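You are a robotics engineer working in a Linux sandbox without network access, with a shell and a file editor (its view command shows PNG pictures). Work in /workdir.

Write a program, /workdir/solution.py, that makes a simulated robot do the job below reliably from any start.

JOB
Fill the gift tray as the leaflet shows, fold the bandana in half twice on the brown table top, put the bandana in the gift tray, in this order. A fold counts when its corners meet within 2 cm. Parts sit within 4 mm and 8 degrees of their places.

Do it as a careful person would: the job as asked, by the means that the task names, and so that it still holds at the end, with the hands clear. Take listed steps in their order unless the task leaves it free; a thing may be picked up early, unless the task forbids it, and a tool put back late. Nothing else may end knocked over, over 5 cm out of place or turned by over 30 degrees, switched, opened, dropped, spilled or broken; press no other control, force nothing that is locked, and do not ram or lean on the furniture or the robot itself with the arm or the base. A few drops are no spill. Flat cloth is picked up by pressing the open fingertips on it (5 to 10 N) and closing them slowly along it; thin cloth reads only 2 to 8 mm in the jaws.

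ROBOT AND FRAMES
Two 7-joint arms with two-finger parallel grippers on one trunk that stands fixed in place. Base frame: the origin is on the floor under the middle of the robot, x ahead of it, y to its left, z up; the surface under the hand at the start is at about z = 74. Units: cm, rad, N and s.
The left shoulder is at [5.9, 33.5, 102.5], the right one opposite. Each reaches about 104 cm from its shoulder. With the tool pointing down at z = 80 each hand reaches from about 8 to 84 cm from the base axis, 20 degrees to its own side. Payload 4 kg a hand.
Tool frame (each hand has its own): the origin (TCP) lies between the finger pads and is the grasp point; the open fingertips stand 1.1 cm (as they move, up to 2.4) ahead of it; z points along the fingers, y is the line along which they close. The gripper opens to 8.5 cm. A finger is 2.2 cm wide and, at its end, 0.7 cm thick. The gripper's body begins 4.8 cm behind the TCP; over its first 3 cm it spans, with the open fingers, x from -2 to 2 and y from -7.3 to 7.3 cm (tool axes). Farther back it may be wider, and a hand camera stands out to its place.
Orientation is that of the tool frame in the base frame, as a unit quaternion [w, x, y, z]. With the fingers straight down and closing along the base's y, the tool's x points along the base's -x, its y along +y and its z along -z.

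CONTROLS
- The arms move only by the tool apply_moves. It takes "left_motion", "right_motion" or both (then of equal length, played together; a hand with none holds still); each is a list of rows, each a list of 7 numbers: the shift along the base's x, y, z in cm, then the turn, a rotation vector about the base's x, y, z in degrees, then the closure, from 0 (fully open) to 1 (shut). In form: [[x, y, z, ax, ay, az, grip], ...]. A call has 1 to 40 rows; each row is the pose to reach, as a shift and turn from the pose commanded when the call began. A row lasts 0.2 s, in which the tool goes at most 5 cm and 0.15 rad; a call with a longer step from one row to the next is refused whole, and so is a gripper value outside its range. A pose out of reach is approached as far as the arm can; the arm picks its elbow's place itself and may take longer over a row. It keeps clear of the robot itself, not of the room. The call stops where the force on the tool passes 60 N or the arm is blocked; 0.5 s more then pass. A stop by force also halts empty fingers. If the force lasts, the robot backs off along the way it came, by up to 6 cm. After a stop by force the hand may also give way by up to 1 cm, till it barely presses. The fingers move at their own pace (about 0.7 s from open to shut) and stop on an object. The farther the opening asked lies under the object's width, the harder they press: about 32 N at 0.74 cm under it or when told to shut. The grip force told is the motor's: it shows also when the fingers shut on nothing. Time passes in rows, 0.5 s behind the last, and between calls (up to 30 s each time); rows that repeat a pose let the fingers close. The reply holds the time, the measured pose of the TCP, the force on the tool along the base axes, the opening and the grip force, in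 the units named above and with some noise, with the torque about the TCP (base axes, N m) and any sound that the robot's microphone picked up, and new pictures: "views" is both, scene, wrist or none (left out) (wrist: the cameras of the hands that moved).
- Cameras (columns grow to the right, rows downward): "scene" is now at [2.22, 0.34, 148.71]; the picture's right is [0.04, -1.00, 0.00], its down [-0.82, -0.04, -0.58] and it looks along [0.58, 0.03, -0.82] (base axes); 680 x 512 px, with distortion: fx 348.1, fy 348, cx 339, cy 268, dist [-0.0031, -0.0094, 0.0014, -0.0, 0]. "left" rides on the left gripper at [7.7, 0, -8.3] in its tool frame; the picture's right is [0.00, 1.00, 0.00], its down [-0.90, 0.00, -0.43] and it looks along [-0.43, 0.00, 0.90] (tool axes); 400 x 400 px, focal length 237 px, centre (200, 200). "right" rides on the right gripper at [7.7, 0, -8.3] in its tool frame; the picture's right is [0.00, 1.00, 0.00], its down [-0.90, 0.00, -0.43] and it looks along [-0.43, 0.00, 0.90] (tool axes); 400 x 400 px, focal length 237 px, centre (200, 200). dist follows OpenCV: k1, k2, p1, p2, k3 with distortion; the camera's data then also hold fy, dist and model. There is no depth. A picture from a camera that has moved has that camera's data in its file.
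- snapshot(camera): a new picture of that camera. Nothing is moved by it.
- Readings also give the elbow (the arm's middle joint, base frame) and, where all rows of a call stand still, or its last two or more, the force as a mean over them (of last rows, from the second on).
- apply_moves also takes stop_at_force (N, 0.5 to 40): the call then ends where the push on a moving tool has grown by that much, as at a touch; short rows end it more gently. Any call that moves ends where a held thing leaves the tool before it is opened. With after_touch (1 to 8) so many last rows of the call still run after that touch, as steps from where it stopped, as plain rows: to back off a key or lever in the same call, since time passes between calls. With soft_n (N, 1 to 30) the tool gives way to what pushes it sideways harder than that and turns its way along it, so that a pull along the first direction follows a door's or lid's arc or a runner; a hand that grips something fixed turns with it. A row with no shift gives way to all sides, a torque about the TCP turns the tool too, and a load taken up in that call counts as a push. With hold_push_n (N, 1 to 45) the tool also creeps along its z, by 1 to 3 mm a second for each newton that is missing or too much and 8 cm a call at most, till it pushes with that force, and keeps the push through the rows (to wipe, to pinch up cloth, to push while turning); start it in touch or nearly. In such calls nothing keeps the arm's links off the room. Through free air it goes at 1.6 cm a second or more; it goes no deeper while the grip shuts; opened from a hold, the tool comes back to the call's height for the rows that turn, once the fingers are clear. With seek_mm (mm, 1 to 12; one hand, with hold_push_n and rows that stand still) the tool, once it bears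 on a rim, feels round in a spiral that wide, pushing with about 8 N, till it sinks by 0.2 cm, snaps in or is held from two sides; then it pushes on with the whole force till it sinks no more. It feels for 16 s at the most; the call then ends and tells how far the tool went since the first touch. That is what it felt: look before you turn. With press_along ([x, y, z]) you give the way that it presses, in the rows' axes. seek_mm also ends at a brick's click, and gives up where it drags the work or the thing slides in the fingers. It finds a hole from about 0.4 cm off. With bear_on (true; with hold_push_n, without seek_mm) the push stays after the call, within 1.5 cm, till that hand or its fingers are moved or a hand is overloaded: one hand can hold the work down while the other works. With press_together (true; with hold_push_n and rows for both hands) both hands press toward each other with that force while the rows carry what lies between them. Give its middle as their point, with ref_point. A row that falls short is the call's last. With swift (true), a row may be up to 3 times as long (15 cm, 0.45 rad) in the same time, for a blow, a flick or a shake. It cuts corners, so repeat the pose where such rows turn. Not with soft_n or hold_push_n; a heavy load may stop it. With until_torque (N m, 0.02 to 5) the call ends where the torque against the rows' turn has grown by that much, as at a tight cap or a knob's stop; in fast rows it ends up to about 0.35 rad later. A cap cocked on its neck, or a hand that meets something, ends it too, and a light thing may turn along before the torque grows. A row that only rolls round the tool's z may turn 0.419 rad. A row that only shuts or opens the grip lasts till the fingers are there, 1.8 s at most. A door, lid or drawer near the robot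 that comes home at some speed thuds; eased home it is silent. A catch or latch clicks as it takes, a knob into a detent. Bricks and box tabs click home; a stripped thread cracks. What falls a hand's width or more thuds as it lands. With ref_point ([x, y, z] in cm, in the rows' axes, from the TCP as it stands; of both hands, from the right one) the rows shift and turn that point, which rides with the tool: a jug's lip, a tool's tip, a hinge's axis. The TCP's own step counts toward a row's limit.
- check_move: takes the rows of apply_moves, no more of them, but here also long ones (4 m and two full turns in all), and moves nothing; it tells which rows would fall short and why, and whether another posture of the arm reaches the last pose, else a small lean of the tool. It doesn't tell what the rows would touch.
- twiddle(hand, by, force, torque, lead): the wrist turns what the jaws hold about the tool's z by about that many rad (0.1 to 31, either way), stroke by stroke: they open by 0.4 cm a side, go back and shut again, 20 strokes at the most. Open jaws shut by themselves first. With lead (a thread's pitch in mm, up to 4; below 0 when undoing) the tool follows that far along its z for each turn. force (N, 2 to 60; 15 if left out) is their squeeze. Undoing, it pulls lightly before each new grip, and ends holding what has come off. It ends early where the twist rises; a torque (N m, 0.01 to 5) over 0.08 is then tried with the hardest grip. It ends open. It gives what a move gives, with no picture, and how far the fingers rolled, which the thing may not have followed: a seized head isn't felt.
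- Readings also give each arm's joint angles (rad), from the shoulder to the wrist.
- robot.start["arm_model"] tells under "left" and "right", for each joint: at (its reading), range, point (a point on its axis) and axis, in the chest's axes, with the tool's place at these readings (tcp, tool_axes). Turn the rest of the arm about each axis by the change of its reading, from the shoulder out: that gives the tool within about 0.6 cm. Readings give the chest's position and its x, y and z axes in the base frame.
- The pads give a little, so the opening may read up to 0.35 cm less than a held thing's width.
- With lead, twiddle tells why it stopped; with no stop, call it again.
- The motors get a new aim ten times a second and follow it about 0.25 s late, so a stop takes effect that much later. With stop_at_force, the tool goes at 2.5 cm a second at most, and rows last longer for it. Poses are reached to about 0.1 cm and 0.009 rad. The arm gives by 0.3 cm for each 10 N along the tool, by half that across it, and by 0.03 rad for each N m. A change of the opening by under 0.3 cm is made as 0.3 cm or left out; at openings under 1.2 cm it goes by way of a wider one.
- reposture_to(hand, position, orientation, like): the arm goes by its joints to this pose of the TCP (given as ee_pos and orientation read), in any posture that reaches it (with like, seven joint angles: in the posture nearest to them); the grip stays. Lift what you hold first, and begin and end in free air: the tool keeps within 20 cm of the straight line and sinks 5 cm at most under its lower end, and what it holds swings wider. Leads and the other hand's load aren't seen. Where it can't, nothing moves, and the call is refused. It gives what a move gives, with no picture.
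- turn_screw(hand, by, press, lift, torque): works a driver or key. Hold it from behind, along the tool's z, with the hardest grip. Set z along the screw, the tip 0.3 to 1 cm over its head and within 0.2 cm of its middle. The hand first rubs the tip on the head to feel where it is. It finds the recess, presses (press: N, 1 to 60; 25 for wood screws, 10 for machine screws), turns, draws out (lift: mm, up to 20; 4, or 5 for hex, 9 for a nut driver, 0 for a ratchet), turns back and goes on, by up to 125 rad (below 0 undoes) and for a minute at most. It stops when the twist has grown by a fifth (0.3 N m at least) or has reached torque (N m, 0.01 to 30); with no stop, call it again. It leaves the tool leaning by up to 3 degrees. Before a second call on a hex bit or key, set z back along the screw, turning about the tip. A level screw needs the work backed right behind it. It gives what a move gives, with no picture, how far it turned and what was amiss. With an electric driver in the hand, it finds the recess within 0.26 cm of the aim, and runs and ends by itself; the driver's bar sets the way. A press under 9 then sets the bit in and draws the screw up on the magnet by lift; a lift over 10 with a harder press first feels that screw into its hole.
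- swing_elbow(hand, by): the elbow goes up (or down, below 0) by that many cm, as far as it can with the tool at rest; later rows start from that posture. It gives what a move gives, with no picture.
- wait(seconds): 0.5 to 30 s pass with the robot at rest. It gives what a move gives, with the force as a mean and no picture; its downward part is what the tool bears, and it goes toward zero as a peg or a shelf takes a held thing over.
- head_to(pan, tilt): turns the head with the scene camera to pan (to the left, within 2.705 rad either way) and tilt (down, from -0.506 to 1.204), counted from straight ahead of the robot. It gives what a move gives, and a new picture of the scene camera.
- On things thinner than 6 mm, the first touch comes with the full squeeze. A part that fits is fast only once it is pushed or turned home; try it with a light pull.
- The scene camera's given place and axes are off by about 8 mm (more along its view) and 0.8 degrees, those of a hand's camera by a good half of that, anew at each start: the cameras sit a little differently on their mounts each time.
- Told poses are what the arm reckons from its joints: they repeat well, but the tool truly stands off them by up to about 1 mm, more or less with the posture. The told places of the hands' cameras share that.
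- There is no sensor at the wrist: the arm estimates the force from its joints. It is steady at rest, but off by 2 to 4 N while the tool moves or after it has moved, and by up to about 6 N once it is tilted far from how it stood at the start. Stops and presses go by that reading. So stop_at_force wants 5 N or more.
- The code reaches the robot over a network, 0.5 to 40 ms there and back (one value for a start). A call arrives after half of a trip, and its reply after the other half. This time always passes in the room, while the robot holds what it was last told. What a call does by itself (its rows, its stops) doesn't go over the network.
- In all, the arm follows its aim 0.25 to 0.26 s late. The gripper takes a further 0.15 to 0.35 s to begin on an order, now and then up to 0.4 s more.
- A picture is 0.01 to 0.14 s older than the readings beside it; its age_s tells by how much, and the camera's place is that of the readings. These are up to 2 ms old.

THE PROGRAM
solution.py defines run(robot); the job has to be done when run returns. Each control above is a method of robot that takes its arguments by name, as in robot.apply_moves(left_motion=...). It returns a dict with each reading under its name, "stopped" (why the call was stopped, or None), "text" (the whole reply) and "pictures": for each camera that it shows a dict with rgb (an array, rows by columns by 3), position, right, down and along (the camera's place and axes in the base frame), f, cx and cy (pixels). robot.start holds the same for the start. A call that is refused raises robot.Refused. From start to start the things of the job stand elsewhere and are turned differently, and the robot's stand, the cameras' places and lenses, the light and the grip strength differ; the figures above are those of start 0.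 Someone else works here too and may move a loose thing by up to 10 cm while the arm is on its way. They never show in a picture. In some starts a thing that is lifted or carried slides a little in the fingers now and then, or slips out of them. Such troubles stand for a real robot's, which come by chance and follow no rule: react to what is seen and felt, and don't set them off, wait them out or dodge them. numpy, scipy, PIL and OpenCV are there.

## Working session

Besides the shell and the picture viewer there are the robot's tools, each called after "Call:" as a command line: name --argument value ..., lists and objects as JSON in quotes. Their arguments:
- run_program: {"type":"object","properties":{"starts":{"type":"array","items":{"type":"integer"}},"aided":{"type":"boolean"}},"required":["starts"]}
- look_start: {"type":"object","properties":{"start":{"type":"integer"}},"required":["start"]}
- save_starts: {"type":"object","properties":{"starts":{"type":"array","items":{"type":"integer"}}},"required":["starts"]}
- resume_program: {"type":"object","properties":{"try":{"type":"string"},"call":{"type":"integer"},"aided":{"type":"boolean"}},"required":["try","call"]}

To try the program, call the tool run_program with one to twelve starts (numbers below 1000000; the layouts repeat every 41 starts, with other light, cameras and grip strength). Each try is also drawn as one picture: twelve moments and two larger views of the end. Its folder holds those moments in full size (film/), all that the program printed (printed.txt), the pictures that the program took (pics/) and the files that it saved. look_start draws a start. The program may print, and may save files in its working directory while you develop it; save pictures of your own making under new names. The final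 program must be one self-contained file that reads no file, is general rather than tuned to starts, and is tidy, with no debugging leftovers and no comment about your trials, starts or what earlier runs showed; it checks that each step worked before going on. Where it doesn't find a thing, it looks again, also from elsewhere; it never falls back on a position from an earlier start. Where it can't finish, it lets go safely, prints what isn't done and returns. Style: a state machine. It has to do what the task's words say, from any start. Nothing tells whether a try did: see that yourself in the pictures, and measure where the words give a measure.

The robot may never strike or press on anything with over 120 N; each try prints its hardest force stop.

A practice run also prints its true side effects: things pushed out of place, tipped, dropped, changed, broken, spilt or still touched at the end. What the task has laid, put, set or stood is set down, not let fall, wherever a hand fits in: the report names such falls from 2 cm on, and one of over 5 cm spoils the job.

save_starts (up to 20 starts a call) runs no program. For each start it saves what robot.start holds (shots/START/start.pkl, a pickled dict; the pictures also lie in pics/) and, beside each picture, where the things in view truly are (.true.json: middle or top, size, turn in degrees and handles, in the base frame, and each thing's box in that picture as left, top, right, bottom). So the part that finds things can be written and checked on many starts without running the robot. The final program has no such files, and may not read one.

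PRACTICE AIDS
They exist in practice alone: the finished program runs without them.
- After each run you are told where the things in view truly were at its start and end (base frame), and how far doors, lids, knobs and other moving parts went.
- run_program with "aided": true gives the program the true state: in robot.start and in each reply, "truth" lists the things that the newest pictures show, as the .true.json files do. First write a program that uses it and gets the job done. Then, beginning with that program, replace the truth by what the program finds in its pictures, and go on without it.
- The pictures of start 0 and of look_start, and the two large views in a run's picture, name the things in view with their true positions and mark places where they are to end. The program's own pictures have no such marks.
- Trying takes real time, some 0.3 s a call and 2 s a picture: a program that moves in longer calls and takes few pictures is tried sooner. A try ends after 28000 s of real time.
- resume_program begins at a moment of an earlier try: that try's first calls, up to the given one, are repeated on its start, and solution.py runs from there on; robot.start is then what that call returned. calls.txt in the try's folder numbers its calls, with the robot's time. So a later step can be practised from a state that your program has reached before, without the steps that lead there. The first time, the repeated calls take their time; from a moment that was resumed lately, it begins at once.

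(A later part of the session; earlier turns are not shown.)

```bash
cd /workdir; cat src/g_cloth.py
```

```text
# ---------------------------------------------------------------- handling the bandana

HELD = 5.                                           # how much of the folded bandana the fingers gather to draw it
FILLED = Solid(0, 10.3, (TRAY_SIZE[0], 7.8), 0, 8)  # the end of the tray that the parts take up


class Outline:
    """The bandana as one picture shows it lying at about the level z: its border, its four corners and its area."""

    def __init__(self, view, z):
        self.view, self.z = view, z
        borders = cv2.findContours(view.cloth().astype(np.uint8), cv2.RETR_EXTERNAL, cv2.CHAIN_APPROX_NONE)[0]
        pixels = max(borders, key=cv2.contourArea, default=np.zeros((1, 1, 2), int))[:, 0]
        self.border = view.ground(pixels, z)
        flat = self.border[:, :2].astype(np.float32)
        self.area, self.corners = cv2.contourArea(flat), at_level(cv2.boxPoints(cv2.minAreaRect(flat)), z)
        hidden = view.cover({})[pixels[:, 1], pixels[:, 0]] | ~view.inside(pixels, 2)
        self.whole = self.area > 60 and hidden.mean() < .02
        for band in (2, 1) if self.whole else ():
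            self.corners = np.array([self.corner(*np.roll(self.corners, -k, 0)[[0, 1, 3]], band) for k in range(4)])
        self.middle = self.corners.mean(0)

    def corner(self, point, one, other, band):
        """Where the two stretches of the border cross that run from about this point toward its two neighbours."""
        lines = []
        for end in (one, other):
            along, aside, _ = frame(*point, heading(end - point)).inv(self.border).T
            near = (along > 1) & (along < .45 * norm(end - point)) & (np.abs(aside) < band)
            if near.sum() < 8:
                return point
            dx, dy, x, y = cv2.fitLine(self.border[near, :2].astype(np.float32), cv2.DIST_L1, 0, .01, .01).ravel()
            lines.append((-dy, dx, dx * y - dy * x))
        return at_height(np.linalg.lstsq(np.array(lines)[:, :2], np.array(lines)[:, 2], rcond=None)[0], self.z)

    def halving(self, toward):
        """The frame of the middle line that runs across this heading, and the size along and across that heading."""
        sides = np.roll(self.corners, -1, 0) - self.corners
        a, b, c, d = np.roll(self.corners, -np.argmax(sides @ towards(toward)), 0)
        across = (c + d - a - b) / 2
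        return frame(*self.middle[:2], TABLE, nearest_turn(heading(across) + 90, toward, 180)), vec(norm(b + c - a - d) / 2, norm(across))

    def folds(self):
        """How often the bandana is folded in half, by the lengths of its sides; None if they fit no neat fold."""
        sides = np.sort(norm(np.roll(self.corners, -1, 0) - self.corners, axis=1))
        print('  sides', sides, self.area)  #D
        for count, halves, (under, over) in ((0, (2, 2, 2, 2), (5, 2)), (1, (1, 1, 2, 2), (2.2, 1.5)), (2, (1, 1, 1, 1), (2.2, 1.5))):
            excess = sides - np.multiply(halves, CLOTH_SIDE / 2)
            if -under < excess.min() and excess.max() < over:
                return count
        return None

    def dots(self):
        """The middles of the pattern's white dots."""
        view = self.view
        _, _, blobs, middles = cv2.connectedComponentsWithStats((view.cloth() & ~view.colour['teal']).astype(np.uint8))
        points = view.ground(middles, self.z)
        across, down = (norm(view.ground(middles + step, self.z) - points, axis=1) for step in np.eye(2))
        area = blobs[:, cv2.CC_STAT_AREA] * across * down
        return points[(area > .55) & (area < 2) & (blobs[:, cv2.CC_STAT_AREA] > .55 * blobs[:, 2:4].max(1) ** 2)]

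    def middle_line(self, toward, span):
        """As halving, but through the cloth's own middle at two places span apart, which the dots tell whatever its wrinkles.

        Also tells how much slack lies between these places."""
        line, size = self.halving(toward)
        dots = line.inv(self.dots())[:, :2]
        offsets, strays = dots - DOT_PITCH * np.round(dots / DOT_PITCH), []
        for place in (-span / 2, span / 2):
            weights = np.exp(-(norm(dots - (0, place), axis=1) / 8) ** 2) * (np.abs(offsets[:, 0]) < 1.1)
            if (weights > .25).sum() < 4:
                raise Trouble('the pattern of the bandana is not to be made out')
            strays.append(np.polyfit(dots[:, 1] - place, offsets, 1, w=weights)[1])
        (shift, _), (skew, slack) = np.mean(strays, 0), strays[0] - strays[1]
        print('  dots', len(dots), np.array(strays).ravel(), size)  #D
        return line @ frame(shift, 0, 0, np.degrees(skew / span)), size[1], slack

    def unmoved_in(self, view):
        """Whether a later picture shows the pattern in the same place."""
        points = self.middle + np.array(list(itertools.product(*[np.arange(-22, 22, .4)] * 2, [0])))
        points = points[view.sees(points, {}) & self.view.sees(points, {}) & (norm(points - view.eye.p, axis=1) < 26)]
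        then, now = (v.sample(v.project(points)[None], v.colour['teal'].astype(np.float32))[0] for v in (self.view, view))
        print('  unmoved', len(points), likeness(then, now))  #D
        return likeness(then, now) > .6


def likeness(a, b):
    return unit(a - a.mean()) @ unit(b - b.mean()) if len(a) else 0.


def symmetry(view, line):
    """How well the pattern's two halves agree about a line near a frame's y axis."""
    white = cv2.GaussianBlur(view.pattern().astype(np.float32), (0, 0), 3)
    grid, hidden = np.array(list(itertools.product(np.arange(3, 10, .25), np.arange(-14, 14, .25), [0]))), view.cover({}).astype(np.float32)

    def agreement(angle, shift):
        pixels = np.array([view.project((line @ frame(shift, 0, 0, angle))(grid * (side, 1, 1))) for side in (1, -1)])
        return likeness(*view.sample(pixels, white)[:, (view.inside(pixels) & (view.sample(pixels, hidden) < .1)).all(0)])

    best = 0, 0
    for scale in (1, .2):
        angles, shifts = best[0] + scale * np.linspace(-4, 4, 11), best[1] + scale * np.linspace(-1.2, 1.2, 13)
        best = max(itertools.product(angles, shifts), key=lambda guess: agreement(*guess))
    print('! sym %.1f %.2f %.2f' % (*best, agreement(*best)))  #D
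    return agreement(*best)


class Crease:
    """A fold line in the fingers, and the way that it is to take.

    hands tells for each hand its place along the line, its lean along it and the side that it faces. A waypoint is
    the x, y and z of the fingertips' middle, the heading in which the line leads, and how far the fingers tilt back."""

    def __init__(self, body, hands, opening, take, lift, lay):
        self.body, self.hands, self.opening = body, hands, opening
        self.take, self.lift, self.lay = vec(*take), np.array(lift, float), np.array(lay, float)

    def spread(self, by):
        """The same with the hands farther apart."""
        hands = {hand: (place + np.sign(place) * by / 2, lean, side) for hand, (place, lean, side) in self.hands.items()}
        return Crease(self.body, hands, self.opening, self.take, self.lift, self.lay)

    def tool(self, hand, waypoint, opening):
        place, lean, side = self.hands[hand]
        line = frame(*waypoint[:4]).shifted(1.1 * abs(np.sin(np.radians(lean))) * UP)
        axes = line.R @ turn((0, waypoint[4], 0)) @ turn((lean, 0, 0)) @ turn((0, 0, 90 * side)) @ FINGERS_DOWN
        return Frame(line((0, place, 0)) - axes[:, 2] * tip_reach(opening), axes)

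    def ways(self, waypoints, opening=0., step=None):
        """Each hand's stances at the waypoints, or at every step between them."""
        if step:
            counts = [int(max(norm((b - a)[:3]) / step, np.abs((b - a)[3:]).max() / 5)) + 2 for a, b in zip(waypoints, waypoints[1:])]
            waypoints = np.vstack([np.linspace(a, b, n)[1:] for a, b, n in zip(waypoints, waypoints[1:], counts)])
        ways = {}
        for hand in self.hands:
            yaw = self.body.arms[hand].stance(self.tool(hand, self.take, 0), 0).yaw - self.take[3]
            ways[hand] = [Stance.of(self.tool(hand, waypoint, opening), yaw + waypoint[3], opening) for waypoint in waypoints]
        return ways

    def strain(self):
        """How awkward the way is for the arms; without end where one can't reach or would come too near the trunk."""
        cost = 0
        for hand, waypoint in itertools.product(self.hands, [self.take, self.lift[-1], *self.lay]):
            arm, tool = self.body.arms[hand], self.tool(hand, waypoint, 0)
            span, twist = arm.span(tool), self.ways([waypoint])[hand][0].yaw - arm.bearing(tool.p) - 180
            if not ARM_SPAN[0] + 3 < span < ARM_SPAN[1] or norm(tool((0, 0, -WRIST_TO_TCP))[:2]) < 27 or abs(twist) > 170:
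                return np.inf
            cost += (max(span - 64, 40 - span, 0) / 8) ** 2 + (twist / 170) ** 4 + (self.hands[hand][1] / 40) ** 2
        return cost


def draping(end, length, tilts):
    """The waypoints by which a hanging length of cloth brushes the table, so that it trails, and is laid."""
    steps = (length + 6.3, length + 1.8, tilts[0]), (length - 1.7, length - 1.2, tilts[0]), (0, 1, tilts[1])
    return [(*(end[:2] - back * towards(end[2])[:2]), TABLE + height, end[2], tilt) for back, height, tilt in steps]


class Folder:
    """Folds the bandana by lifting its middle line and laying it down trailing, and carries it by its last crease."""

    def __init__(self, body, scene):
        self.body, self.scene = body, scene
        self.place, self.leading, self.folds = scene.cloth_middle, 180., 0   # leading: the heading of its last crease

    def outline(self):
        """Looks at the bandana from above, from place after place until one picture shows all of it."""
        for further, spin in ((0, 0), (5, 0), (10, 30), (16, -90), (24, 90)):
            yaw = nearest_turn(self.leading - self.body.arms['right'].bearing(self.place), 180, 180 if self.folds == 1 else 90)
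            view = self.scene.look(at_height(self.place, TABLE), (44, 24, 24)[self.folds] + further, yaw + spin)
            outline = Outline(view, self.scene.floor(self.place[None]).item() + (.12, .4, .6)[self.folds])
            print('  outline', outline.whole, round(outline.area), outline.corners[:, :2].ravel())  #D
            if outline.area > 60:
                self.place = outline.middle
            if outline.whole:
                return outline
        raise Trouble('the bandana is not to be seen whole')

    def free_ends(self, ideal, headings, run, width):
        """Places and headings (x, y, heading) to which the cloth can be laid over bare table, the best first."""
        scene, ends = self.scene, []
        swept = np.array([(x, y, 1) for x in np.linspace(-run, 2.5, 7) for y in np.linspace(-width / 2, width / 2, 7)])
        for x, y, toward in itertools.product(range(36, 76, 2), range(-24, 33, 4), headings):
            points = frame(x, y, TABLE, toward)(swept)
            if scene.on_table(points[[0, 6, -7, -1]]) and scene.clearance(points) > 2.9:
                ends.append(vec(x, y, toward))
        return sorted(ends, key=ideal)

    def clears(self, crease, length, width):
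        """Whether the hands, and the cloth while it hangs from them, keep off the things all along the way."""
        fingers = np.vstack(hand_points(2))
        way = np.vstack([np.linspace(a, b, 4) for a, b in zip([crease.lift[-1], *crease.lay], crease.lay)])
        hanging = np.array([(x, y, z) for x in (-2, 2) for y in np.linspace(-width / 2, width / 2, 7) for z in (-length - 1, -length / 2)])
        return (all(self.scene.clearance(crease.tool(hand, waypoint, 0)(fingers)) > .6 for hand in crease.hands for waypoint in way)
                and all(self.scene.clearance(frame(*waypoint[:4])(hanging)) > .5 for waypoint in way[:4]))

    def approach(self, crease):
        """The ways by which the hands, one after the other, come beside their places, and then together over them."""
        ways = {hand: [self.body.stance(hand)] for hand in crease.hands}
        over = crease.ways([crease.take + (0, 0, 5, 0, 0)], crease.opening)
        for hand in sorted(crease.hands, reverse=True):
            aside = over[hand][0].but(by=(-2, 8 if hand == 'left' else -8, 3))
            for stance in self.scene.way(ways[hand][0], aside):
                for other, way in ways.items():
                    way.append(stance if other == hand else way[-1])
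        return {hand: way[1:] + over[hand] for hand, way in ways.items()}

    def easiest(self, creases, length=0., width=0.):
        """Of the creases, each with a cost, the best that the arms can carry through; None if there is none."""
        ranked = sorted(((cost + crease.strain(), crease) for cost, crease in creases), key=lambda entry: entry[0])
        for cost, crease in ranked[:150]:
            if cost < np.inf and self.clears(crease, length, width):
                onward = crease.ways(np.vstack([crease.take, crease.lift, crease.lay]))
                ways = {hand: way + onward[hand] for hand, way in self.approach(crease).items()}
                if ('left' in ways or self.body.can_go('right', ways['right'])) and self.body.can_go_together(ways):
                    print('! crease', round(cost, 1), *[np.array(v) for v in crease.hands.values()], crease.take[[0, 1, 3]], crease.lay[-1][[0, 1, 3]])  #D
                    return crease
        return None

    def carry(self, crease, waypoints, step, opening=0., rest=0):
        stopped = self.body.go(crease.ways(waypoints, opening, step), rest=rest)
        if stopped:
            raise Trouble(f'the hands were stopped at the bandana: {stopped}')

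    def hover(self, crease, outline):
        """Brings the open hands over the line. False if the bandana has been moved meanwhile."""
        stopped = self.body.go(self.approach(crease))
        if stopped:
            raise Trouble(f'the hands did not get to the bandana: {stopped}')
        return outline.unmoved_in(self.body.view('right'))

    def knead(self, crease, pushes, waypoints, openings):
        """Presses the fingertips on the cloth and takes them slowly through the openings, the left hand a little ahead."""
        rows = {}
        for hand, push in pushes.items():
            way = [crease.ways([waypoint], opening)[hand][0] for waypoint, opening in zip(waypoints, openings)]
            pressing = [self.body.arms[hand].braced(stance, push) for stance in way]
            later = 2 * (hand == 'right')
            rows[hand] = ([pressing[0].but(by=.03 * push * UP)] + pressing[:1] * (2 + later) + pressing + pressing[-1:] * (3 - later)
                          + [way[-1].but(by=.3 * UP)] * 2)
        self.body.send(rows, {})

    def pinch(self, crease, pushes, closing=None):
        """Gathers the cloth between the fingers, which shut along the waypoints closing if there are any."""
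        closing = closing or [crease.take] * 9
        self.carry(crease, [crease.take + (0, 0, 5, 0, 0), closing[0] + (0, 0, .8, 0, 0)], 2, crease.opening)
        moved()  #D
        self.knead(crease, pushes, closing, np.linspace(crease.opening, 0, len(closing)))
        moved(crease)  #D

    def even(self, crease):
        """Whether each hand's picture shows that it has gathered as much cloth from one side as from the other."""
        line = frame(*crease.take[:4])
        return min(symmetry(self.body.view(hand), line @ frame(0, place, .2)) for hand, (place, _, _) in crease.hands.items()) > .8

    def holds(self, crease, least, most=9.):
        return all(least < self.body.width(hand) < most for hand in crease.hands)

    def let_go(self, crease, waypoint, opening, onward=0.):
        """Opens the fingers, and draws them off the crease the way that they lean."""
        tilt = np.radians(waypoint[4])
        lifted = waypoint + (0, 0, opening / 2 * abs(np.sin(tilt)), 0, 0)
        off = lifted + np.r_[(4 * np.sin(tilt) + onward) * towards(waypoint[3])[:2], 4 * np.cos(tilt), 0, 0]
        self.body.go(crease.ways([lifted], opening))
        self.body.go(crease.ways([off, off + (0, 0, 8, 0, -waypoint[4])], opening), step=2.5)

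    def lift_and_lay(self, crease, least):
        """Lifts what the fingers have pinched and lays it down. False if it wasn't held, and has been left as it was."""
        low = crease.take + (crease.lift[0] - crease.take) * 3.5 / (crease.lift[0] - crease.take)[2]
        self.carry(crease, [crease.take, low], 1.5, rest=1)
        print('  low', [self.body.width(hand) for hand in crease.hands])  #D
        if not self.holds(crease, least):
            self.carry(crease, [low, crease.take + (0, 0, .7, 0, 0)], 1.5)
            return False
        self.carry(crease, [low, *crease.lift, crease.lay[0]], 2, rest=3)
        probe('hang', crease.lay[0][3])  #D
        self.carry(crease, crease.lay, 1.5)
        probe('laid', crease.lay[-1][3])  #D
        return True

    def finish(self, crease, held, least, slack=0.):
        """Lays the fold if it is well held, or else strokes the pinch out again; then takes the left hand away."""
        if held and self.lift_and_lay(crease.spread(slack), least):
            self.let_go(crease.spread(slack), crease.lay[-1], 2.4)
            self.leading, self.folds = crease.lay[-1][3], self.folds + 1
            self.place = at_height(crease.lay[-1], TABLE) - 6 * towards(self.leading)
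        else:
            print('! undo', [self.body.width(hand) for hand in crease.hands])  #D
            self.knead(crease, dict.fromkeys(crease.hands, 8), [crease.take] * 6, np.linspace(0, crease.opening + .8, 6))
            self.let_go(crease, crease.take + (0, 0, 1, 0, 0), crease.opening + .8)
        self.scene.park('left')

    def press(self, point, push=0., shift=np.zeros(3), spin=0.):
        """Presses the shut fingers on the bandana at a point, and slides and turns them. False if the hand can't do that."""
        arm, now, hand = self.body.arms['right'], self.body.stance('right'), np.vstack(hand_points(0))
        yaws = sorted((arm.bearing(point) + yaw for yaw in (180, 135, 225, 90, 270)), key=lambda yaw: abs(yaw - now.yaw))
        for lean, yaw in itertools.product((0, 15, 30, 45), yaws):
            down = Stance.by_tips(point, yaw, lean * level(point + shift / 2 - arm.shoulder), 0)
            down = down.but(by=(point[2] - down.tool(hand)[:, 2].min()) * UP)
            end = Stance(down.p + shift, yaw + spin, down.lean, 0)
            over, way = down.but(by=6 * UP), [down, arm.braced(down, push), arm.braced(end, push), end, end.but(by=6 * UP)]
            if (all(self.scene.clearance(stance.tool(hand)) > .3 and arm.span(stance.tool) < ARM_SPAN[1] for stance in (down, end))
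                    and self.body.can_go('right', self.scene.way(now, over) + way)):
                self.scene.travel('right', over, CRUISE - 4)
                self.body.move('right', *way, step=1)
                return True
        return False

    def draw_smooth(self, outline):
        """Draws the open bandana by its right side toward the middle of the table: it trails, and its wrinkles even out."""
        line, (_, width) = outline.halving(180)
        tow, facing, draws = width / 2 - 2.5, heading(line.R[:, 1]), []
        start = line((0, tow, .1))
        square = np.array(list(itertools.product(*[np.linspace(-width / 2, width / 2, 7)] * 2, [1])))
        for course, length in itertools.product(range(-130, -59, 5), range(7, 35, 3)):
            trailing = course + 2 * np.degrees(np.arctan(np.tan(np.radians(facing - course) / 2) * np.exp(-length / tow)))
            shift = length * towards(course)
            end = frame(*(start + shift - tow * towards(trailing)), trailing)
            overhang = max(self.scene.table[0, 0] - end(square)[:, 0].min(), 0)
            if self.scene.clearance(end(square)) > 2.9:
                cost = ((end.p[0] - 53) / 14) ** 2 + ((end.p[1] - 6) / 8) ** 2 + ((trailing + 90) / 12) ** 2 + overhang ** 2
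                draws.append((cost, shift, trailing - facing, end.p))
        for _, shift, spin, self.place in sorted(draws, key=lambda draw: draw[0]):
            if self.press(start, 4, shift, spin):
                print('! draw', line.p[:2], round(facing), self.place[:2], round(facing + spin), self.body.stance('right').lean)  #D
                return
        raise Trouble('the bandana cannot be drawn smooth')

    def first_fold(self, outline, attempt):
        """Both hands take the middle line near its ends, and lay the bandana toward the robot."""
        line, width, slack = outline.middle_line(180, 8 * DOT_PITCH)
        place, opening = CLOTH_SIDE / 2 - 2 - slack / 2, (3.2, 5.7)[attempt % 2]
        take, length, creases = vec(*line((0, 0, .1)), heading(line.R[:, 0]) % 360, 0), (CLOTH_SIDE - opening) / 2, []

        def ideal(end):
            return (norm(end[:2] - (49, 4)) / 8) ** 2

        ends = self.free_ends(ideal, [180], 24, 35)[:16]
        for end, tilts, left, right in itertools.product(ends, ((15, 30), (30, 30), (15, 20)), (0, 15), (0, -15, -30)):
            hands = {'left': (-place, left, 1), 'right': (place, right, -1)}
            lay = draping(end, length, tilts)
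            crease = Crease(self.body, hands, opening, take, [(*take[:2], lay[0][2], take[3], tilts[0])], lay)
            creases.append((ideal(end) + (30 - tilts[1]) / 5, crease))
        crease = self.easiest(creases, length, width)
        if crease is None:
            self.draw_smooth(outline)
        if crease is None or not self.hover(crease, outline):
            return self.scene.park('left')
        self.pinch(crease, {'left': 8, 'right': 8})
        self.finish(crease, self.holds(crease, .12) and (attempt > 2 or self.even(crease)), .12, slack)

    def second_fold(self, outline, attempt):
        """The hands stand one behind the other on the middle line and take both layers."""
        line, width, _ = outline.middle_line(self.leading + 90, 9)
        opening = (6, 5.6, 6.4)[attempt % 3]
        take, length, creases = vec(*line((0, 0, .2)), heading(line.R[:, 0]) % 360, 0), (CLOTH_SIDE - opening) / 2 + 1, []

        def ideal(end):
            return (norm(end[:2] - 12 * towards(end[2])[:2] - (53, 17)) / 8) ** 2

        ends = self.free_ends(ideal, [take[3]], 24, 20)[:20]
        for end, tilt, (left, right) in itertools.product(ends, (15, 30), ((0, 25), (10, 35), (20, 45))):
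            hands = {'left': (width / 2 - 3.6, left, -1), 'right': (3.4 - width / 2, right, 1)}
            lay = draping(end, length, (tilt, 30))
            creases.append((ideal(end), Crease(self.body, hands, opening, take, [(*take[:2], lay[0][2], take[3], 0)], lay)))
        crease = self.easiest(creases, length, width)
        if crease is None:
            raise Trouble('there is no room for the second fold')
        if not self.hover(crease, outline):
            return self.scene.park('left')
        self.pinch(crease, {'left': 25, 'right': 15})
        self.finish(crease, self.holds(crease, .26, .7), .26)

    def lanes(self, outline, tray):
        """The ways to draw the folded bandana over the table to a wall of the tray at this pose.

        Each is a cost, the frame of the bed, and the places and headings (x, y, heading) of the hand."""
        scene, (line, (size, width)), lanes = self.scene, outline.halving(self.leading), []
        start, trail = line @ frame(size / 2 - HELD), size - HELD
        cloth = np.array(list(itertools.product(np.linspace(-trail, 2.5, 4), np.linspace(-width / 2, width / 2, 5), [1])))
        t = np.linspace(0, 1, 31)[:, None]
        for entry, run_up in itertools.product((0, 90, 180), (5, 12, 20)):
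            bed = tray @ frame(0, BED_Y, TRAY_WALL, entry)
            a, b, c, d = start.p, start((8, 0, 0)), bed((-14 - run_up, 0, 0)), bed((-14, 0, 0))
            tail, lane = start((-.7 * trail, 0, 0)), []
            for point in (1 - t) ** 3 * a + 3 * t * (1 - t) * ((1 - t) * b + t * c) + t ** 3 * d:
                lane.append((*point[:2], nearest_turn(heading(point - tail), self.leading)))
                tail = point - .7 * trail * level(point - tail)
            askew, bend = angle_between(towards(lane[-1][2]), bed.R[:, 0]), np.ptp(np.array(lane)[:, 2])
            if askew > 22 or bend > 65:
                continue
            swept = np.vstack([frame(x, y, TABLE, toward)(cloth) for x, y, toward in lane[::3]])
            beyond = scene.table[0, 0] - swept[:, 0].min()
            if (beyond < 3.5 and FILLED.distance(tray.inv(swept)).min() > 1.5 and scene.clearance(swept, scene.tray, *scene.riders(scene.tray)) > 2
                    and norm(np.vstack([swept, bed.p]) - self.body.arms['right'].shoulder, axis=1).max() < 92):
                lanes.append(((askew / 12) ** 2 + (bend / 45) ** 2 + max(beyond, 0) / 2, bed, lane[3::3]))
        return lanes

    def stow(self, outline):
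        """One finger pins the folded bandana while the other gathers its crease. It is drawn into the tray with its end
        trailing all the way: hanging free, its layers would part."""
        tray, opening, creases = self.scene.placed[self.scene.tray], HELD + 1.2, []
        line, (size, _) = outline.halving(self.leading)
        closing = [vec(*line((size / 2 - HELD + w / 2, 0, .3)), heading(line.R[:, 0]), 0) for w in np.linspace(opening, 0, 9)]
        closing = [vec(*waypoint[:3], nearest_turn(waypoint[3], self.leading), 0) for waypoint in closing]
        for (cost, bed, lane), tilt, lean, side in itertools.product(self.lanes(outline, tray), (20, 0), (0, 15, -15, 30, -30), (1, -1)):
            toward, end = nearest_turn(heading(bed.R[:, 0]), lane[-1][2]), size / 2 - HELD + 1.2
            lift = [(x, y, TABLE + np.interp(norm((x, y) - bed.p[:2]), (14, 21), (7.4, 4.6)), course, tilt) for x, y, course in lane]
            lay = [(*bed((x, 0, z)), toward, t) for x, z, t in ((-11, 7, tilt), (-8, 7, tilt), (end - 4, 4, 8), (end, 1, 8))]
            creases.append((cost + (20 - tilt) / 10, Crease(self.body, {'right': (0, lean, side)}, opening, closing[-1], lift, lay)))
        crease = self.easiest(creases)
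        if crease is None:
            raise Trouble('there is no way into the tray')
        if not self.hover(crease, outline):
            return False
        self.pinch(crease, {'right': 20}, closing)
        laid = self.holds(crease, .33) and self.lift_and_lay(crease, .26)
        self.let_go(crease, crease.lay[-1] if laid else crease.take + (0, 0, .7, 0, 0), 2.6, 2)
        if laid:
            self.place, self.leading = tray((0, BED_Y, 0)), crease.lay[-1][3]
        return laid

    def overhang(self, outline):
        """How far the bandana reaches beyond its bed in the tray; below zero if it lies within."""
        bed = self.scene.placed[self.scene.tray] @ frame(0, BED_Y)
        return (np.abs(bed.inv(outline.border)[:, :2]) - (TRAY_SIZE[0] / 2 - TRAY_WALL, TRAY_SIZE[1] / 2 - TRAY_WALL + BED_Y)).max()

    def smooth(self, outline):
        """Pats the crease down that was gripped, and slides the bandana to the middle of its bed."""
        line, (size, width) = outline.halving(self.leading)
        shift = at_height(self.scene.placed[self.scene.tray]((0, BED_Y, 0)) - outline.middle, 0)
        top = TRAY_WALL + .55
        self.press(line((size / 2 - 2, 0, top)))
        self.press(line((size / 2 - 2.5, 2.5 - width / 2, top)))
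        if norm(shift) > 1:
            self.press(line((0, 0, top)) + 4 * unit(shift), shift=shift)

    def put_down(self):
        """Lowers whatever the hands hold of the bandana, and lets go."""
        holding = [hand for hand in HANDS if self.body.asked[hand] == 0 and self.body.width(hand) > .12]
        if holding:
            self.body.go({hand: [self.body.stance(hand).but(z=TABLE + 3.5)] for hand in holding}, step=.5, stop_at_force=8)
            self.place = self.body.tool(holding[0]).p
        self.body.go({hand: [self.body.stance(hand).but(opening=2.4)] for hand in HANDS})
```

```bash
cd /workdir; cat src/d_motion.py; cat dev/off.py; cat dev/e_job.py; cat tmp/ov.py tmp/sv.py tmp/q3.py; cat dev/rep.sh
```

```text
# ---------------------------------------------------------------- moving

HANDS, WIDE_OPEN = ('left', 'right'), 8.5
FINGERS_DOWN = np.diag([-1., 1., -1.])
WRIST_TO_TCP, ARM_SPAN = 30.95, (28., 71.5)        # the span from shoulder to wrist in which the arm works well
RESTING_JOINTS = [-.4, .35, .9, 1.7, -.3, 1.2, .3]


class Trouble(Exception):
    """A step that did not work."""


class Stance:
    """A tool pose as its TCP, its yaw (counted on past a full turn) and the lean of the fingers, with the opening."""

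    def __init__(self, p, yaw, lean=(0, 0), opening=WIDE_OPEN):
        self.p, self.yaw, self.lean, self.opening = vec(*p), float(yaw), vec(*lean[:2]), opening

    @classmethod
    def of(cls, tool, near_yaw, opening):
        fingers = tool.R[:, 2]
        lean = level(fingers) * angle_between(fingers, -UP)
        upright = turn(np.cross(lean, UP)).T @ tool.R @ FINGERS_DOWN
        return cls(tool.p, nearest_turn(heading(upright[:, 0]), near_yaw), lean, opening)

    @classmethod
    def by_tips(cls, tips, yaw, lean, opening):
        stance = cls(tips, yaw, lean, opening)
        return stance.but(by=-stance.tool.R[:, 2] * tip_reach(opening))

    @property
    def tool(self):
        return Frame(self.p, turn((self.lean[1], -self.lean[0], 0)) @ turn((0, 0, self.yaw)) @ FINGERS_DOWN)

    def but(self, by=(0, 0, 0), z=None, opening=None):
        p = self.p + by
        return Stance(p if z is None else at_height(p, z), self.yaw, self.lean, self.opening if opening is None else opening)

    def mix(self, other, t):
        """The stance part of the way to another. A lean that has gone round with the yaw does so on the way: the load stays level."""
        spin, lean, final = other.yaw - self.yaw, complex(*self.lean), complex(*other.lean)
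        round_with = min((0, np.radians(spin)), key=lambda angle: abs(final * np.exp(-1j * angle) - lean))
        lean = (lean + (final * np.exp(-1j * round_with) - lean) * t) * np.exp(1j * round_with * t)
        return Stance(self.p + (other.p - self.p) * t, self.yaw + spin * t, (lean.real, lean.imag), self.opening + (other.opening - self.opening) * t)

    def steps_to(self, other, step):
        turning = np.hypot(other.yaw - self.yaw, 1.3 * norm(other.lean - self.lean))
        return max(1, int(np.ceil(max(norm(other.p - self.p) / step, turning / min(8, 3 + 4 * step)) - 1e-6)))


class Arm:
    """The kinematics of one arm, to try a way in thought before going it."""

    def __init__(self, start, hand):
        model, chest = start['arm_model'][hand], Frame(start['chest position'], np.array(start['chest axes']).T)
        self.zero, self.range = vec(*model['at']), np.array(model['range'])
        self.pivots, self.axes = chest(model['point']), [unit(chest.R @ axis) for axis in model['axis']]
        self.tool = chest @ Frame(model['tcp'], Rotation.from_matrix(np.array(model['tool_axes']).T).as_matrix())
        self.shoulder = vec(5.9, 33.5 if hand == 'left' else -33.5, 102.5)

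    def bearing(self, p):
        return heading(p - self.shoulder)

    def span(self, tool):
        return norm(tool.p - WRIST_TO_TCP * tool.R[:, 2] - self.shoulder)

    def stance(self, tool, opening):
        """The stance of this tool pose that keeps the last joint nearest to its middle."""
        return Stance.of(tool, self.bearing(tool.p) + 180, opening)

    def braced(self, stance, push):
        """The stance to ask for so that the arm, which gives up and outward, takes this one under a downward push."""
        outward = level(stance.p - self.shoulder) * push
        return Stance(stance.p - .024 * outward - .075 * push * UP, stance.yaw, stance.lean - .05 * outward[:2], stance.opening)

    def forward(self, q):
        R, shift, pivots, axes = np.eye(3), np.zeros(3), [], []
        for pivot, axis, angle in zip(self.pivots, self.axes, q - self.zero):
            pivots.append(R @ pivot + shift)
            axes.append(R @ axis)
            R = R @ cv2.Rodrigues(axis * angle)[0]
            shift = pivots[-1] - R @ pivot
        p = R @ self.tool.p + shift
        return p, R @ self.tool.R, np.vstack([np.cross(axes, p - np.array(pivots)).T, 30 * np.array(axes).T])

    def follow(self, q, stances):
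        """The joint angles at the end of a way through these stances; None where the arm can't go it."""
        q = vec(*q)
        slack = np.minimum(np.minimum(q - self.range[:, 0], self.range[:, 1] - q) - .03, .08)
        for a, b in zip(stances, stances[1:]):
            n = int(np.ceil(a.steps_to(b, 5) / 2))
            for goal in (a.mix(b, (k + 1) / n).tool for k in range(n)):
                for _ in range(10):
                    p, R, J = self.forward(q)
                    miss = np.r_[goal.p - p, 30 * cv2.Rodrigues(goal.R @ R.T)[0].ravel()]
                    if norm(miss) < .15:
                        break
                    q += J.T @ np.linalg.solve(J @ J.T + .5 * np.eye(6), miss * min(1, 6 / norm(miss)))
                else:
                    return None
                if (q < self.range[:, 0] + slack).any() or (q > self.range[:, 1] - slack).any():
                    return None
        return q


class Body:
    """The robot: its arms, its cameras and its latest readings."""

    def __init__(self, robot):
        self.robot, self.reading = robot, robot.start
        self.arms = {hand: Arm(robot.start, hand) for hand in HANDS}
        self.cameras = {name: Camera() for name in HANDS + ('scene',)}
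        self.asked = {hand: WIDE_OPEN for hand in HANDS}

    def joints(self, hand):
        return self.reading[hand + '_joint angles']

    def width(self, hand):
        return self.reading[hand + '_gripper_width']

    def holds(self, hand):
        return self.reading[hand + '_grasp_force'] > 3 and self.width(hand) > .12

    def tool(self, hand):
        w, x, y, z = self.reading[hand + '_orientation']
        return Frame(self.reading[hand + '_ee_pos'], Rotation.from_quat([x, y, z, w]).as_matrix())

    def stance(self, hand):
        tool, roll = self.tool(hand), np.degrees(self.joints(hand)[6]) * (1 if hand == 'right' else -1)
        return Stance.of(tool, self.arms[hand].bearing(tool.p) + 180 + roll, self.asked[hand])

    def can_go(self, hand, way):
        return self.arms[hand].follow(self.joints(hand), [self.stance(hand)] + way) is not None

    def view(self, name):
        self.reading = {**self.reading, **self.robot.snapshot(camera=name)}
        picture, camera = self.reading['pictures'][name], self.cameras[name]
        if name in HANDS:
            return View(picture, camera, self.tool(name), self.width(name))
        return View(picture, camera, limbs=np.vstack([self.limbs(hand) for hand in HANDS]))

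    def limbs(self, hand):
        """Points along an arm, from the trunk to the hand."""
        shoulder, tool = self.arms[hand].shoulder, self.tool(hand)
        joints = [shoulder * (0, .3, 1), shoulder, self.reading[hand + '_elbow'], tool((0, 0, -WRIST_TO_TCP)), tool((0, 0, -5))]
        return np.vstack([np.linspace(a, b, 12) for a, b in zip(joints, joints[1:])])

    def go(self, ways, step=4.5, rest=0, **options):
        """Takes each hand through its list of stances, all in step. Tells why the move was stopped, or None."""
        rows, last = {hand: [] for hand in ways}, {hand: self.stance(hand) for hand in ways}
        for goals in zip(*ways.values()):
            n = max(last[hand].steps_to(goal, step) for hand, goal in zip(ways, goals))
            for hand, goal in zip(ways, goals):
                rows[hand] += [last[hand].mix(goal, (k + 1) / n) for k in range(n)]
                last[hand] = goal
        rows = {hand: rows[hand] + [last[hand]] * rest for hand in ways}
        while any(rows.values()):
            now = {hand: self.stance(hand) for hand in ways}
            n = min(sum(1 for _ in itertools.takewhile(lambda s: abs(s.yaw - now[hand].yaw) < 160, rows[hand][:40])) for hand in ways)
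            stopped = self.send({hand: rows[hand][:n] for hand in ways}, options)
            if stopped:
                return stopped
            if not options and any(norm(self.tool(hand).p - rows[hand][n - 1].p) > 1.5 for hand in ways):
                return 'the arm fell short'
            rows = {hand: rows[hand][n:] for hand in ways}
        return None

    def motions(self, rows):
        tools = {hand: self.tool(hand) for hand in rows}
        return {hand + '_motion': [[*(s.p - tool.p).tolist(), *turn_of(s.tool.R @ tool.R.T).tolist(),
                                    float(np.clip(1 - s.opening / WIDE_OPEN, 0, 1))] for s in rows[hand]] for hand, tool in tools.items()}

    def send(self, rows, options):
        self.reading = self.robot.apply_moves(**self.motions(rows), **options)
        self.asked.update({hand: stances[-1].opening for hand, stances in rows.items()})
        return self.reading['stopped']

    def can_go_together(self, ways):
        """Asks the robot whether the arms can go these ways in step without meeting."""
        text = self.robot.check_move(**self.motions(ways))['text']
        print('  check', text[:200])  #D
        return 'every row is in reach' in text

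    def move(self, hand, *way, **settings):
        """A move through free air, which has to arrive."""
        stopped = self.go({hand: way}, **settings)
        if stopped:
            raise Trouble(f'the {hand} hand was stopped: {stopped}')

    def reposture(self, hand, stance):
        """Takes an arm by its joints to a stance at its side, which also undoes any winding up of its joints."""
        x, y, z, w = Rotation.from_matrix(stance.tool.R).as_quat().tolist()
        self.reading = self.robot.reposture_to(hand=hand, position=stance.p.tolist(), orientation=[w, x, y, z], like=RESTING_JOINTS)

    def grip(self, hand, opening):
        return self.go({hand: [self.stance(hand).but(opening=opening)]})
# offline harness: solution.py namespace + replay of a run's log
import sys,os; sys.path.insert(0,'/workdir/dev')
from replay import *
os.makedirs('/workdir/tmp/rp',exist_ok=True); os.chdir('/workdir/tmp/rp')
exec(compile(open('/workdir/solution.py').read(),'/workdir/solution.py','exec'),globals())
def begin(run):
    global LOG
    LOG=Logged(Replay(run)); setup(LOG)
import os,json,fcntl
def next_job():
    with open('/workdir/tmp/queue.txt','r+') as f:
        fcntl.flock(f,fcntl.LOCK_EX); L=f.read().strip().split('\n'); f.seek(0); f.truncate(); f.write('\n'.join(L[1:]))
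    print('! job',L[0]); return L[0]
def setup(robot):
    global J,body,scene,RB
    if 'arm_model' not in robot.start: robot.start={**robot.start,'arm_model':pickle.load(open('/workdir/shots/0/start.pkl','rb'))['arm_model']}
    RB=robot; J=Job(robot); body,scene=J.body,J.scene
    for h in HANDS: body.asked[h]=0 if body.holds(h) else min(8.5,body.width(h))
def old(s):
    global F
    st=pickle.load(open(f'/workdir/tmp/state_{s}.pkl','rb'))
    for n,(m,c,b) in st['cams'].items(): k=body.cameras[n]; k.mount,k.calibrated,k.brown=m,c,b
    scene.placed[scene.leaflet]=Frame(*st['leaflet']); t=st['truth']['gift tray']; scene.placed[scene.tray]=frame(*t['centre'][:2],TABLE,t['yaw'])
    scene.cloth_middle=at_height(st['cloth'][:,0].mean(0),TABLE); lp=scene.placed[scene.leaflet].p
    scene.table=np.array(st['table']); scene.table=scene.table if scene.table.shape==(2,2) else np.array([scene.table[:,0].min(0),np.maximum(scene.table[:,0].max(0),lp[:2])])
    for n in PARTS: h=scene.things[SEATS[n].host]; scene.placed[scene.things[n]]=scene.placed[h]@SEATS[n].pose; scene.hosts[scene.things[n]]=h
    RB.truth={**{NM.get(k,k):v for k,v in st['truth'].items()},**RB.truth}
    F=J.folder=Folder(body,scene)
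def state(run,call):
    global F
    st=pickle.load(open(f'/workdir/runs/{run}/states.pkl','rb'))[call]; T=scene.things
    for n,(m,c,b) in st['cams'].items(): k=body.cameras[n]; k.mount,k.calibrated,k.brown=m,c,b
    scene.placed={T[n]:Frame(*p) for n,p in st['placed'].items()}; scene.hosts={T[a]:T[b] for a,b in st['hosts'].items()}; scene.__dict__.update(st['scene'])
    F=J.folder=Folder(body,scene); F.place,F.leading,F.folds=st['folder']; J.drawn,J.stowed=st['job']; body.asked.update(st['asked']); RB.truth={**st['truth'],**RB.truth}
def go(first='check_bandana',until=None,**kw):
    P.update(kw)
    if until:
        def stop(): return None
        setattr(J,until,stop)
    J.survey,keep=getattr(J,first),J.survey
    J.run()
def exp(robot):
    setup(robot); exec(next_job(),globals())
def pinches(*settings):
    """pinch, look, undo, draw a little, again"""
    F.draw_smooth(F.outline()); body.can_go_together=lambda w:True
    def finish(crease,held,least):
        body.view('left'); rows={}
        for h in HANDS:
            way=[crease.ways([crease.take],w)[h][0] for w in np.linspace(0,crease.opening+1,5)]
            rows[h]=[body.arms[h].braced(s,6) for s in way[:1]*2+way+way[-1:]]+[way[-1].but(by=k*UP) for k in (.5,3,6,9)]
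        body.send(rows,{}); scene.park('left'); F.place=at_height(crease.take,TABLE); return True
    F.finish=finish; F.__dict__['_sp']=Crease.spread; Crease.spread=lambda s,b:None
    for kw in settings:
        P.update(kw); print('!',kw); F.first_fold(F.outline(),0)
def side(p,back=17):
    """left camera watches the stow"""
    global probe,moved
    for lean,hd in ((62,-30),(55,-35),(62,-45),(50,-45),(55,-55),(45,-60)):
        s=Stance(vec(*p),hd+180,lean*towards(hd)); s=s.but(by=-back*s.tool.R[:,2])
        if body.can_go('left',scene.way(body.stance('left'),s)) and body.can_go_together({'left':scene.way(body.stance('left'),s)}): break
    print('! side',lean,hd); scene.travel('left',s); p0,m0=probe,moved
    def probe(tag,c=0):
        p0(tag,c)
        if tag=='hang': LOG.snapshot(camera='left')
    def moved(c=None):
        m0(c); LOG.snapshot(camera='left')
    carry=F.carry
    def carry2(crease,w,*a,**k):
        if len(w)>4 and w[0][2]<80:
            carry(crease,w[:3],*a,**k); LOG.snapshot(camera='left'); carry(crease,w[2:-1],*a,**k); LOG.snapshot(camera='left'); return carry(crease,w[-2:],*a,**k)
        carry(crease,w,*a,**k)
    F.carry=carry2
def st(run,call,watch=None,**kw):
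    state(run,call)
    if watch:
        o=F.outline(); side(watch); F.outline=lambda f=F.outline,L=[o]: L.pop() if L else f()
    go(until='smooth_bandana',**kw)
def topple(name,k):
    H=J.handler; t=scene.things[name]
    holds=H.holds
    def fallen_holds(thing):
        keep=scene.placed[thing]; scene.placed[thing]=keep@thing.rests[1]; out=list(holds(thing)); scene.placed[thing]=keep; return out
    H.holds=fallen_holds
    goals=[(frame(*s[:2],TABLE,yaw)@t.rests[k],0) for s in sorted(scene.table_spots,key=lambda s:abs(norm((s-H.arm.shoulder)[:2])-60)-scene.clearance(np.array([s+r*towards(a)+2*UP for r in (0,4,8) for a in range(0,360,45)]),t)*3)[:6] for yaw in range(0,360,30)]
    plan=H.devise(t,goals); H.holds=holds; assert H.take(plan); H.lift(); above=H.stance_for(plan.goal.shifted(2.5*UP)); scene.travel('right',above); H.touch_down(plan.goal); scene.placed[t]=plan.goal; H.let_go(plan.width+SLACK)
    scene.forget(t,plan.goal.p); print('! toppled',name,plan.goal.p,plan.goal.R[:,2])
def lay_flat(name,times=1):
    """test only: an upright long part is rolled through the left hand and set down lying"""
    global upright
    H=J.handler; t=scene.things[name]; first=scene.placed[t]; keep=upright; upright=lambda pose:False
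    for k in range(times):
        plan=H.devise(t,[(scene.placed[t],0)]); assert H.take(plan); H.lift(); H.turn_over()
    upright=keep; pose=scene.placed[t]; plan=H.devise(t,[(pose,0)]); assert H.take(plan); H.lift()
    mid=t.solids[0].mid; best=None
    for yaw in (heading(first.R[:,0]),heading(first.R[:,0])+180):
        R=frame(yaw=yaw-heading(pose.R[:,0])).R@pose.R; g=Frame(at_height(first.p,0)-R@mid,R); g=g.shifted((TABLE-g(t.points)[:,2].min())*UP); plan.goal=g
        above=H.stance_for(g.shifted(2.5*UP))
        if body.can_go('right',scene.way(body.stance('right'),above)): break
    scene.travel('right',above); H.touch_down(plan.goal); H.let_go(plan.width+SLACK); scene.forget(t,first.p); scene.park('right'); print('! laid flat',name,plan.goal.p,plan.goal.R[2])
def only(name):
    """stop once this part is checked"""
    chk=J.check_part
    def check_part():
        r=chk(); return None if scene.things[name] in scene.hosts else r
    J.check_part=check_part; go('find_parts')
import sys,glob; sys.path.insert(0,'/workdir/dev')
from off import *
import off,io,contextlib
seen=set()
for d in sorted(glob.glob('/workdir/runs/*/log.pkl'))[::-1]:
    run=d.split('/')[-2]
    if os.path.getsize(d)<3e6 or run[:3]<'012': continue
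    L=pickle.load(open(d,'rb'))
    if not any(n=='head_to' for n,k,r in L[:5]) or run[4:] in seen: continue
    seen.add(run[4:]); off.LOG=Logged(Replay(run)); J=Job(off.LOG); b=io.StringIO(); J.scene.park=lambda *h:[off.LOG.reposture_to(hand=x) for x in ()]
    i=[i for i,(n,k,r) in enumerate(L) if k.get('camera')=='scene'][0]; last={}
    for _,_,r in off.LOG.r.L[:i+1]: last.update(r)
    J.body.reading=last
    if 'truth' not in last: continue
    T={NM.get(t['name']):t for t in last['truth'] if 'centre' in t}; v=View(last['pictures']['scene'],Camera(),limbs=np.vstack([J.body.limbs(h) for h in HANDS])); out=[]
    with contextlib.redirect_stdout(b):
        for n in ('insert','divider','tray'): J.scene.find(J.scene.things[n],[v])
    for t,p in J.scene.placed.items(): out.append('%s %s %.0f'%(t.name,np.round(p.p[:2]-T[t.name]['centre'][:2],1),(heading(p.R[:,0])-T[t.name]['yaw']+90)%180-90))
    print(run,*out,[l[13:32] for l in b.getvalue().split('\n') if 'tray' in l])
import sys,glob; sys.path.insert(0,'/workdir/dev')
from off import *
import off,io,contextlib
for run in sys.argv[1:]:
    off.LOG=Logged(Replay(run)); J=Job(off.LOG); b=io.StringIO(); t0=time.time()
    with contextlib.redirect_stdout(b):
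        try: J.scene.survey(0)
        except Exception as e: print('!',repr(e))
    T=off.LOG.truth; out=[]
    for t,p in J.scene.placed.items():
        if t.name in ('tray','divider','insert','pot'): out.append('%s %s %.1f'%(t.name,p.p[:2]-T[t.name]['centre'][:2],(heading(p.R[:,0])-T[t.name]['yaw']+90)%180-90 if t.name!='pot' else 0))
    import re
    print(run,len(J.scene.placed),*out,re.findall(r'float64\((\d\.\d\d?)',b.getvalue()),[l for l in b.getvalue().split('\n') if l[:1]=='!'],'%.0fs'%(time.time()-t0))
import sys,time; sys.path.insert(0,'/workdir/tmp')
from t6 import *
import off
run,base,key,name=sys.argv[1],sys.argv[2],int(sys.argv[3]),sys.argv[4]
L=load(run); S=pickle.load(open(f'/workdir/runs/{base}/states.pkl','rb')); off.begin(base)
for snap in map(int,sys.argv[5:]):
    off.state(base,key); sc=off.scene; v=view(L,snap,S[key]); t=sc.things[name]; sc.placed.pop(t,None)
    try: u=tru(L,snap,name)
    except IndexError: continue
    t0=time.time(); r=sc.find(t,[v],fallen=True); print('==',snap,r,r and (sc.placed[t](t.solids[0].mid),sc.placed[t].R[:,2]),u['centre'],u.get('tilt'),'%.1fs'%(time.time()-t0))
# anomalies and probes of runs
for d in /workdir/runs/$1*; do echo "== $(basename $d) $(grep -E '^[0-9]+ ' $d/calls.log | tail -1 | cut -d' ' -f1-4)"; grep '^!' $d/calls.log | grep -vE '^! (sym|crease|draw|pinch at|hang|laid|seen0)' | cut -c3-130; done
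```

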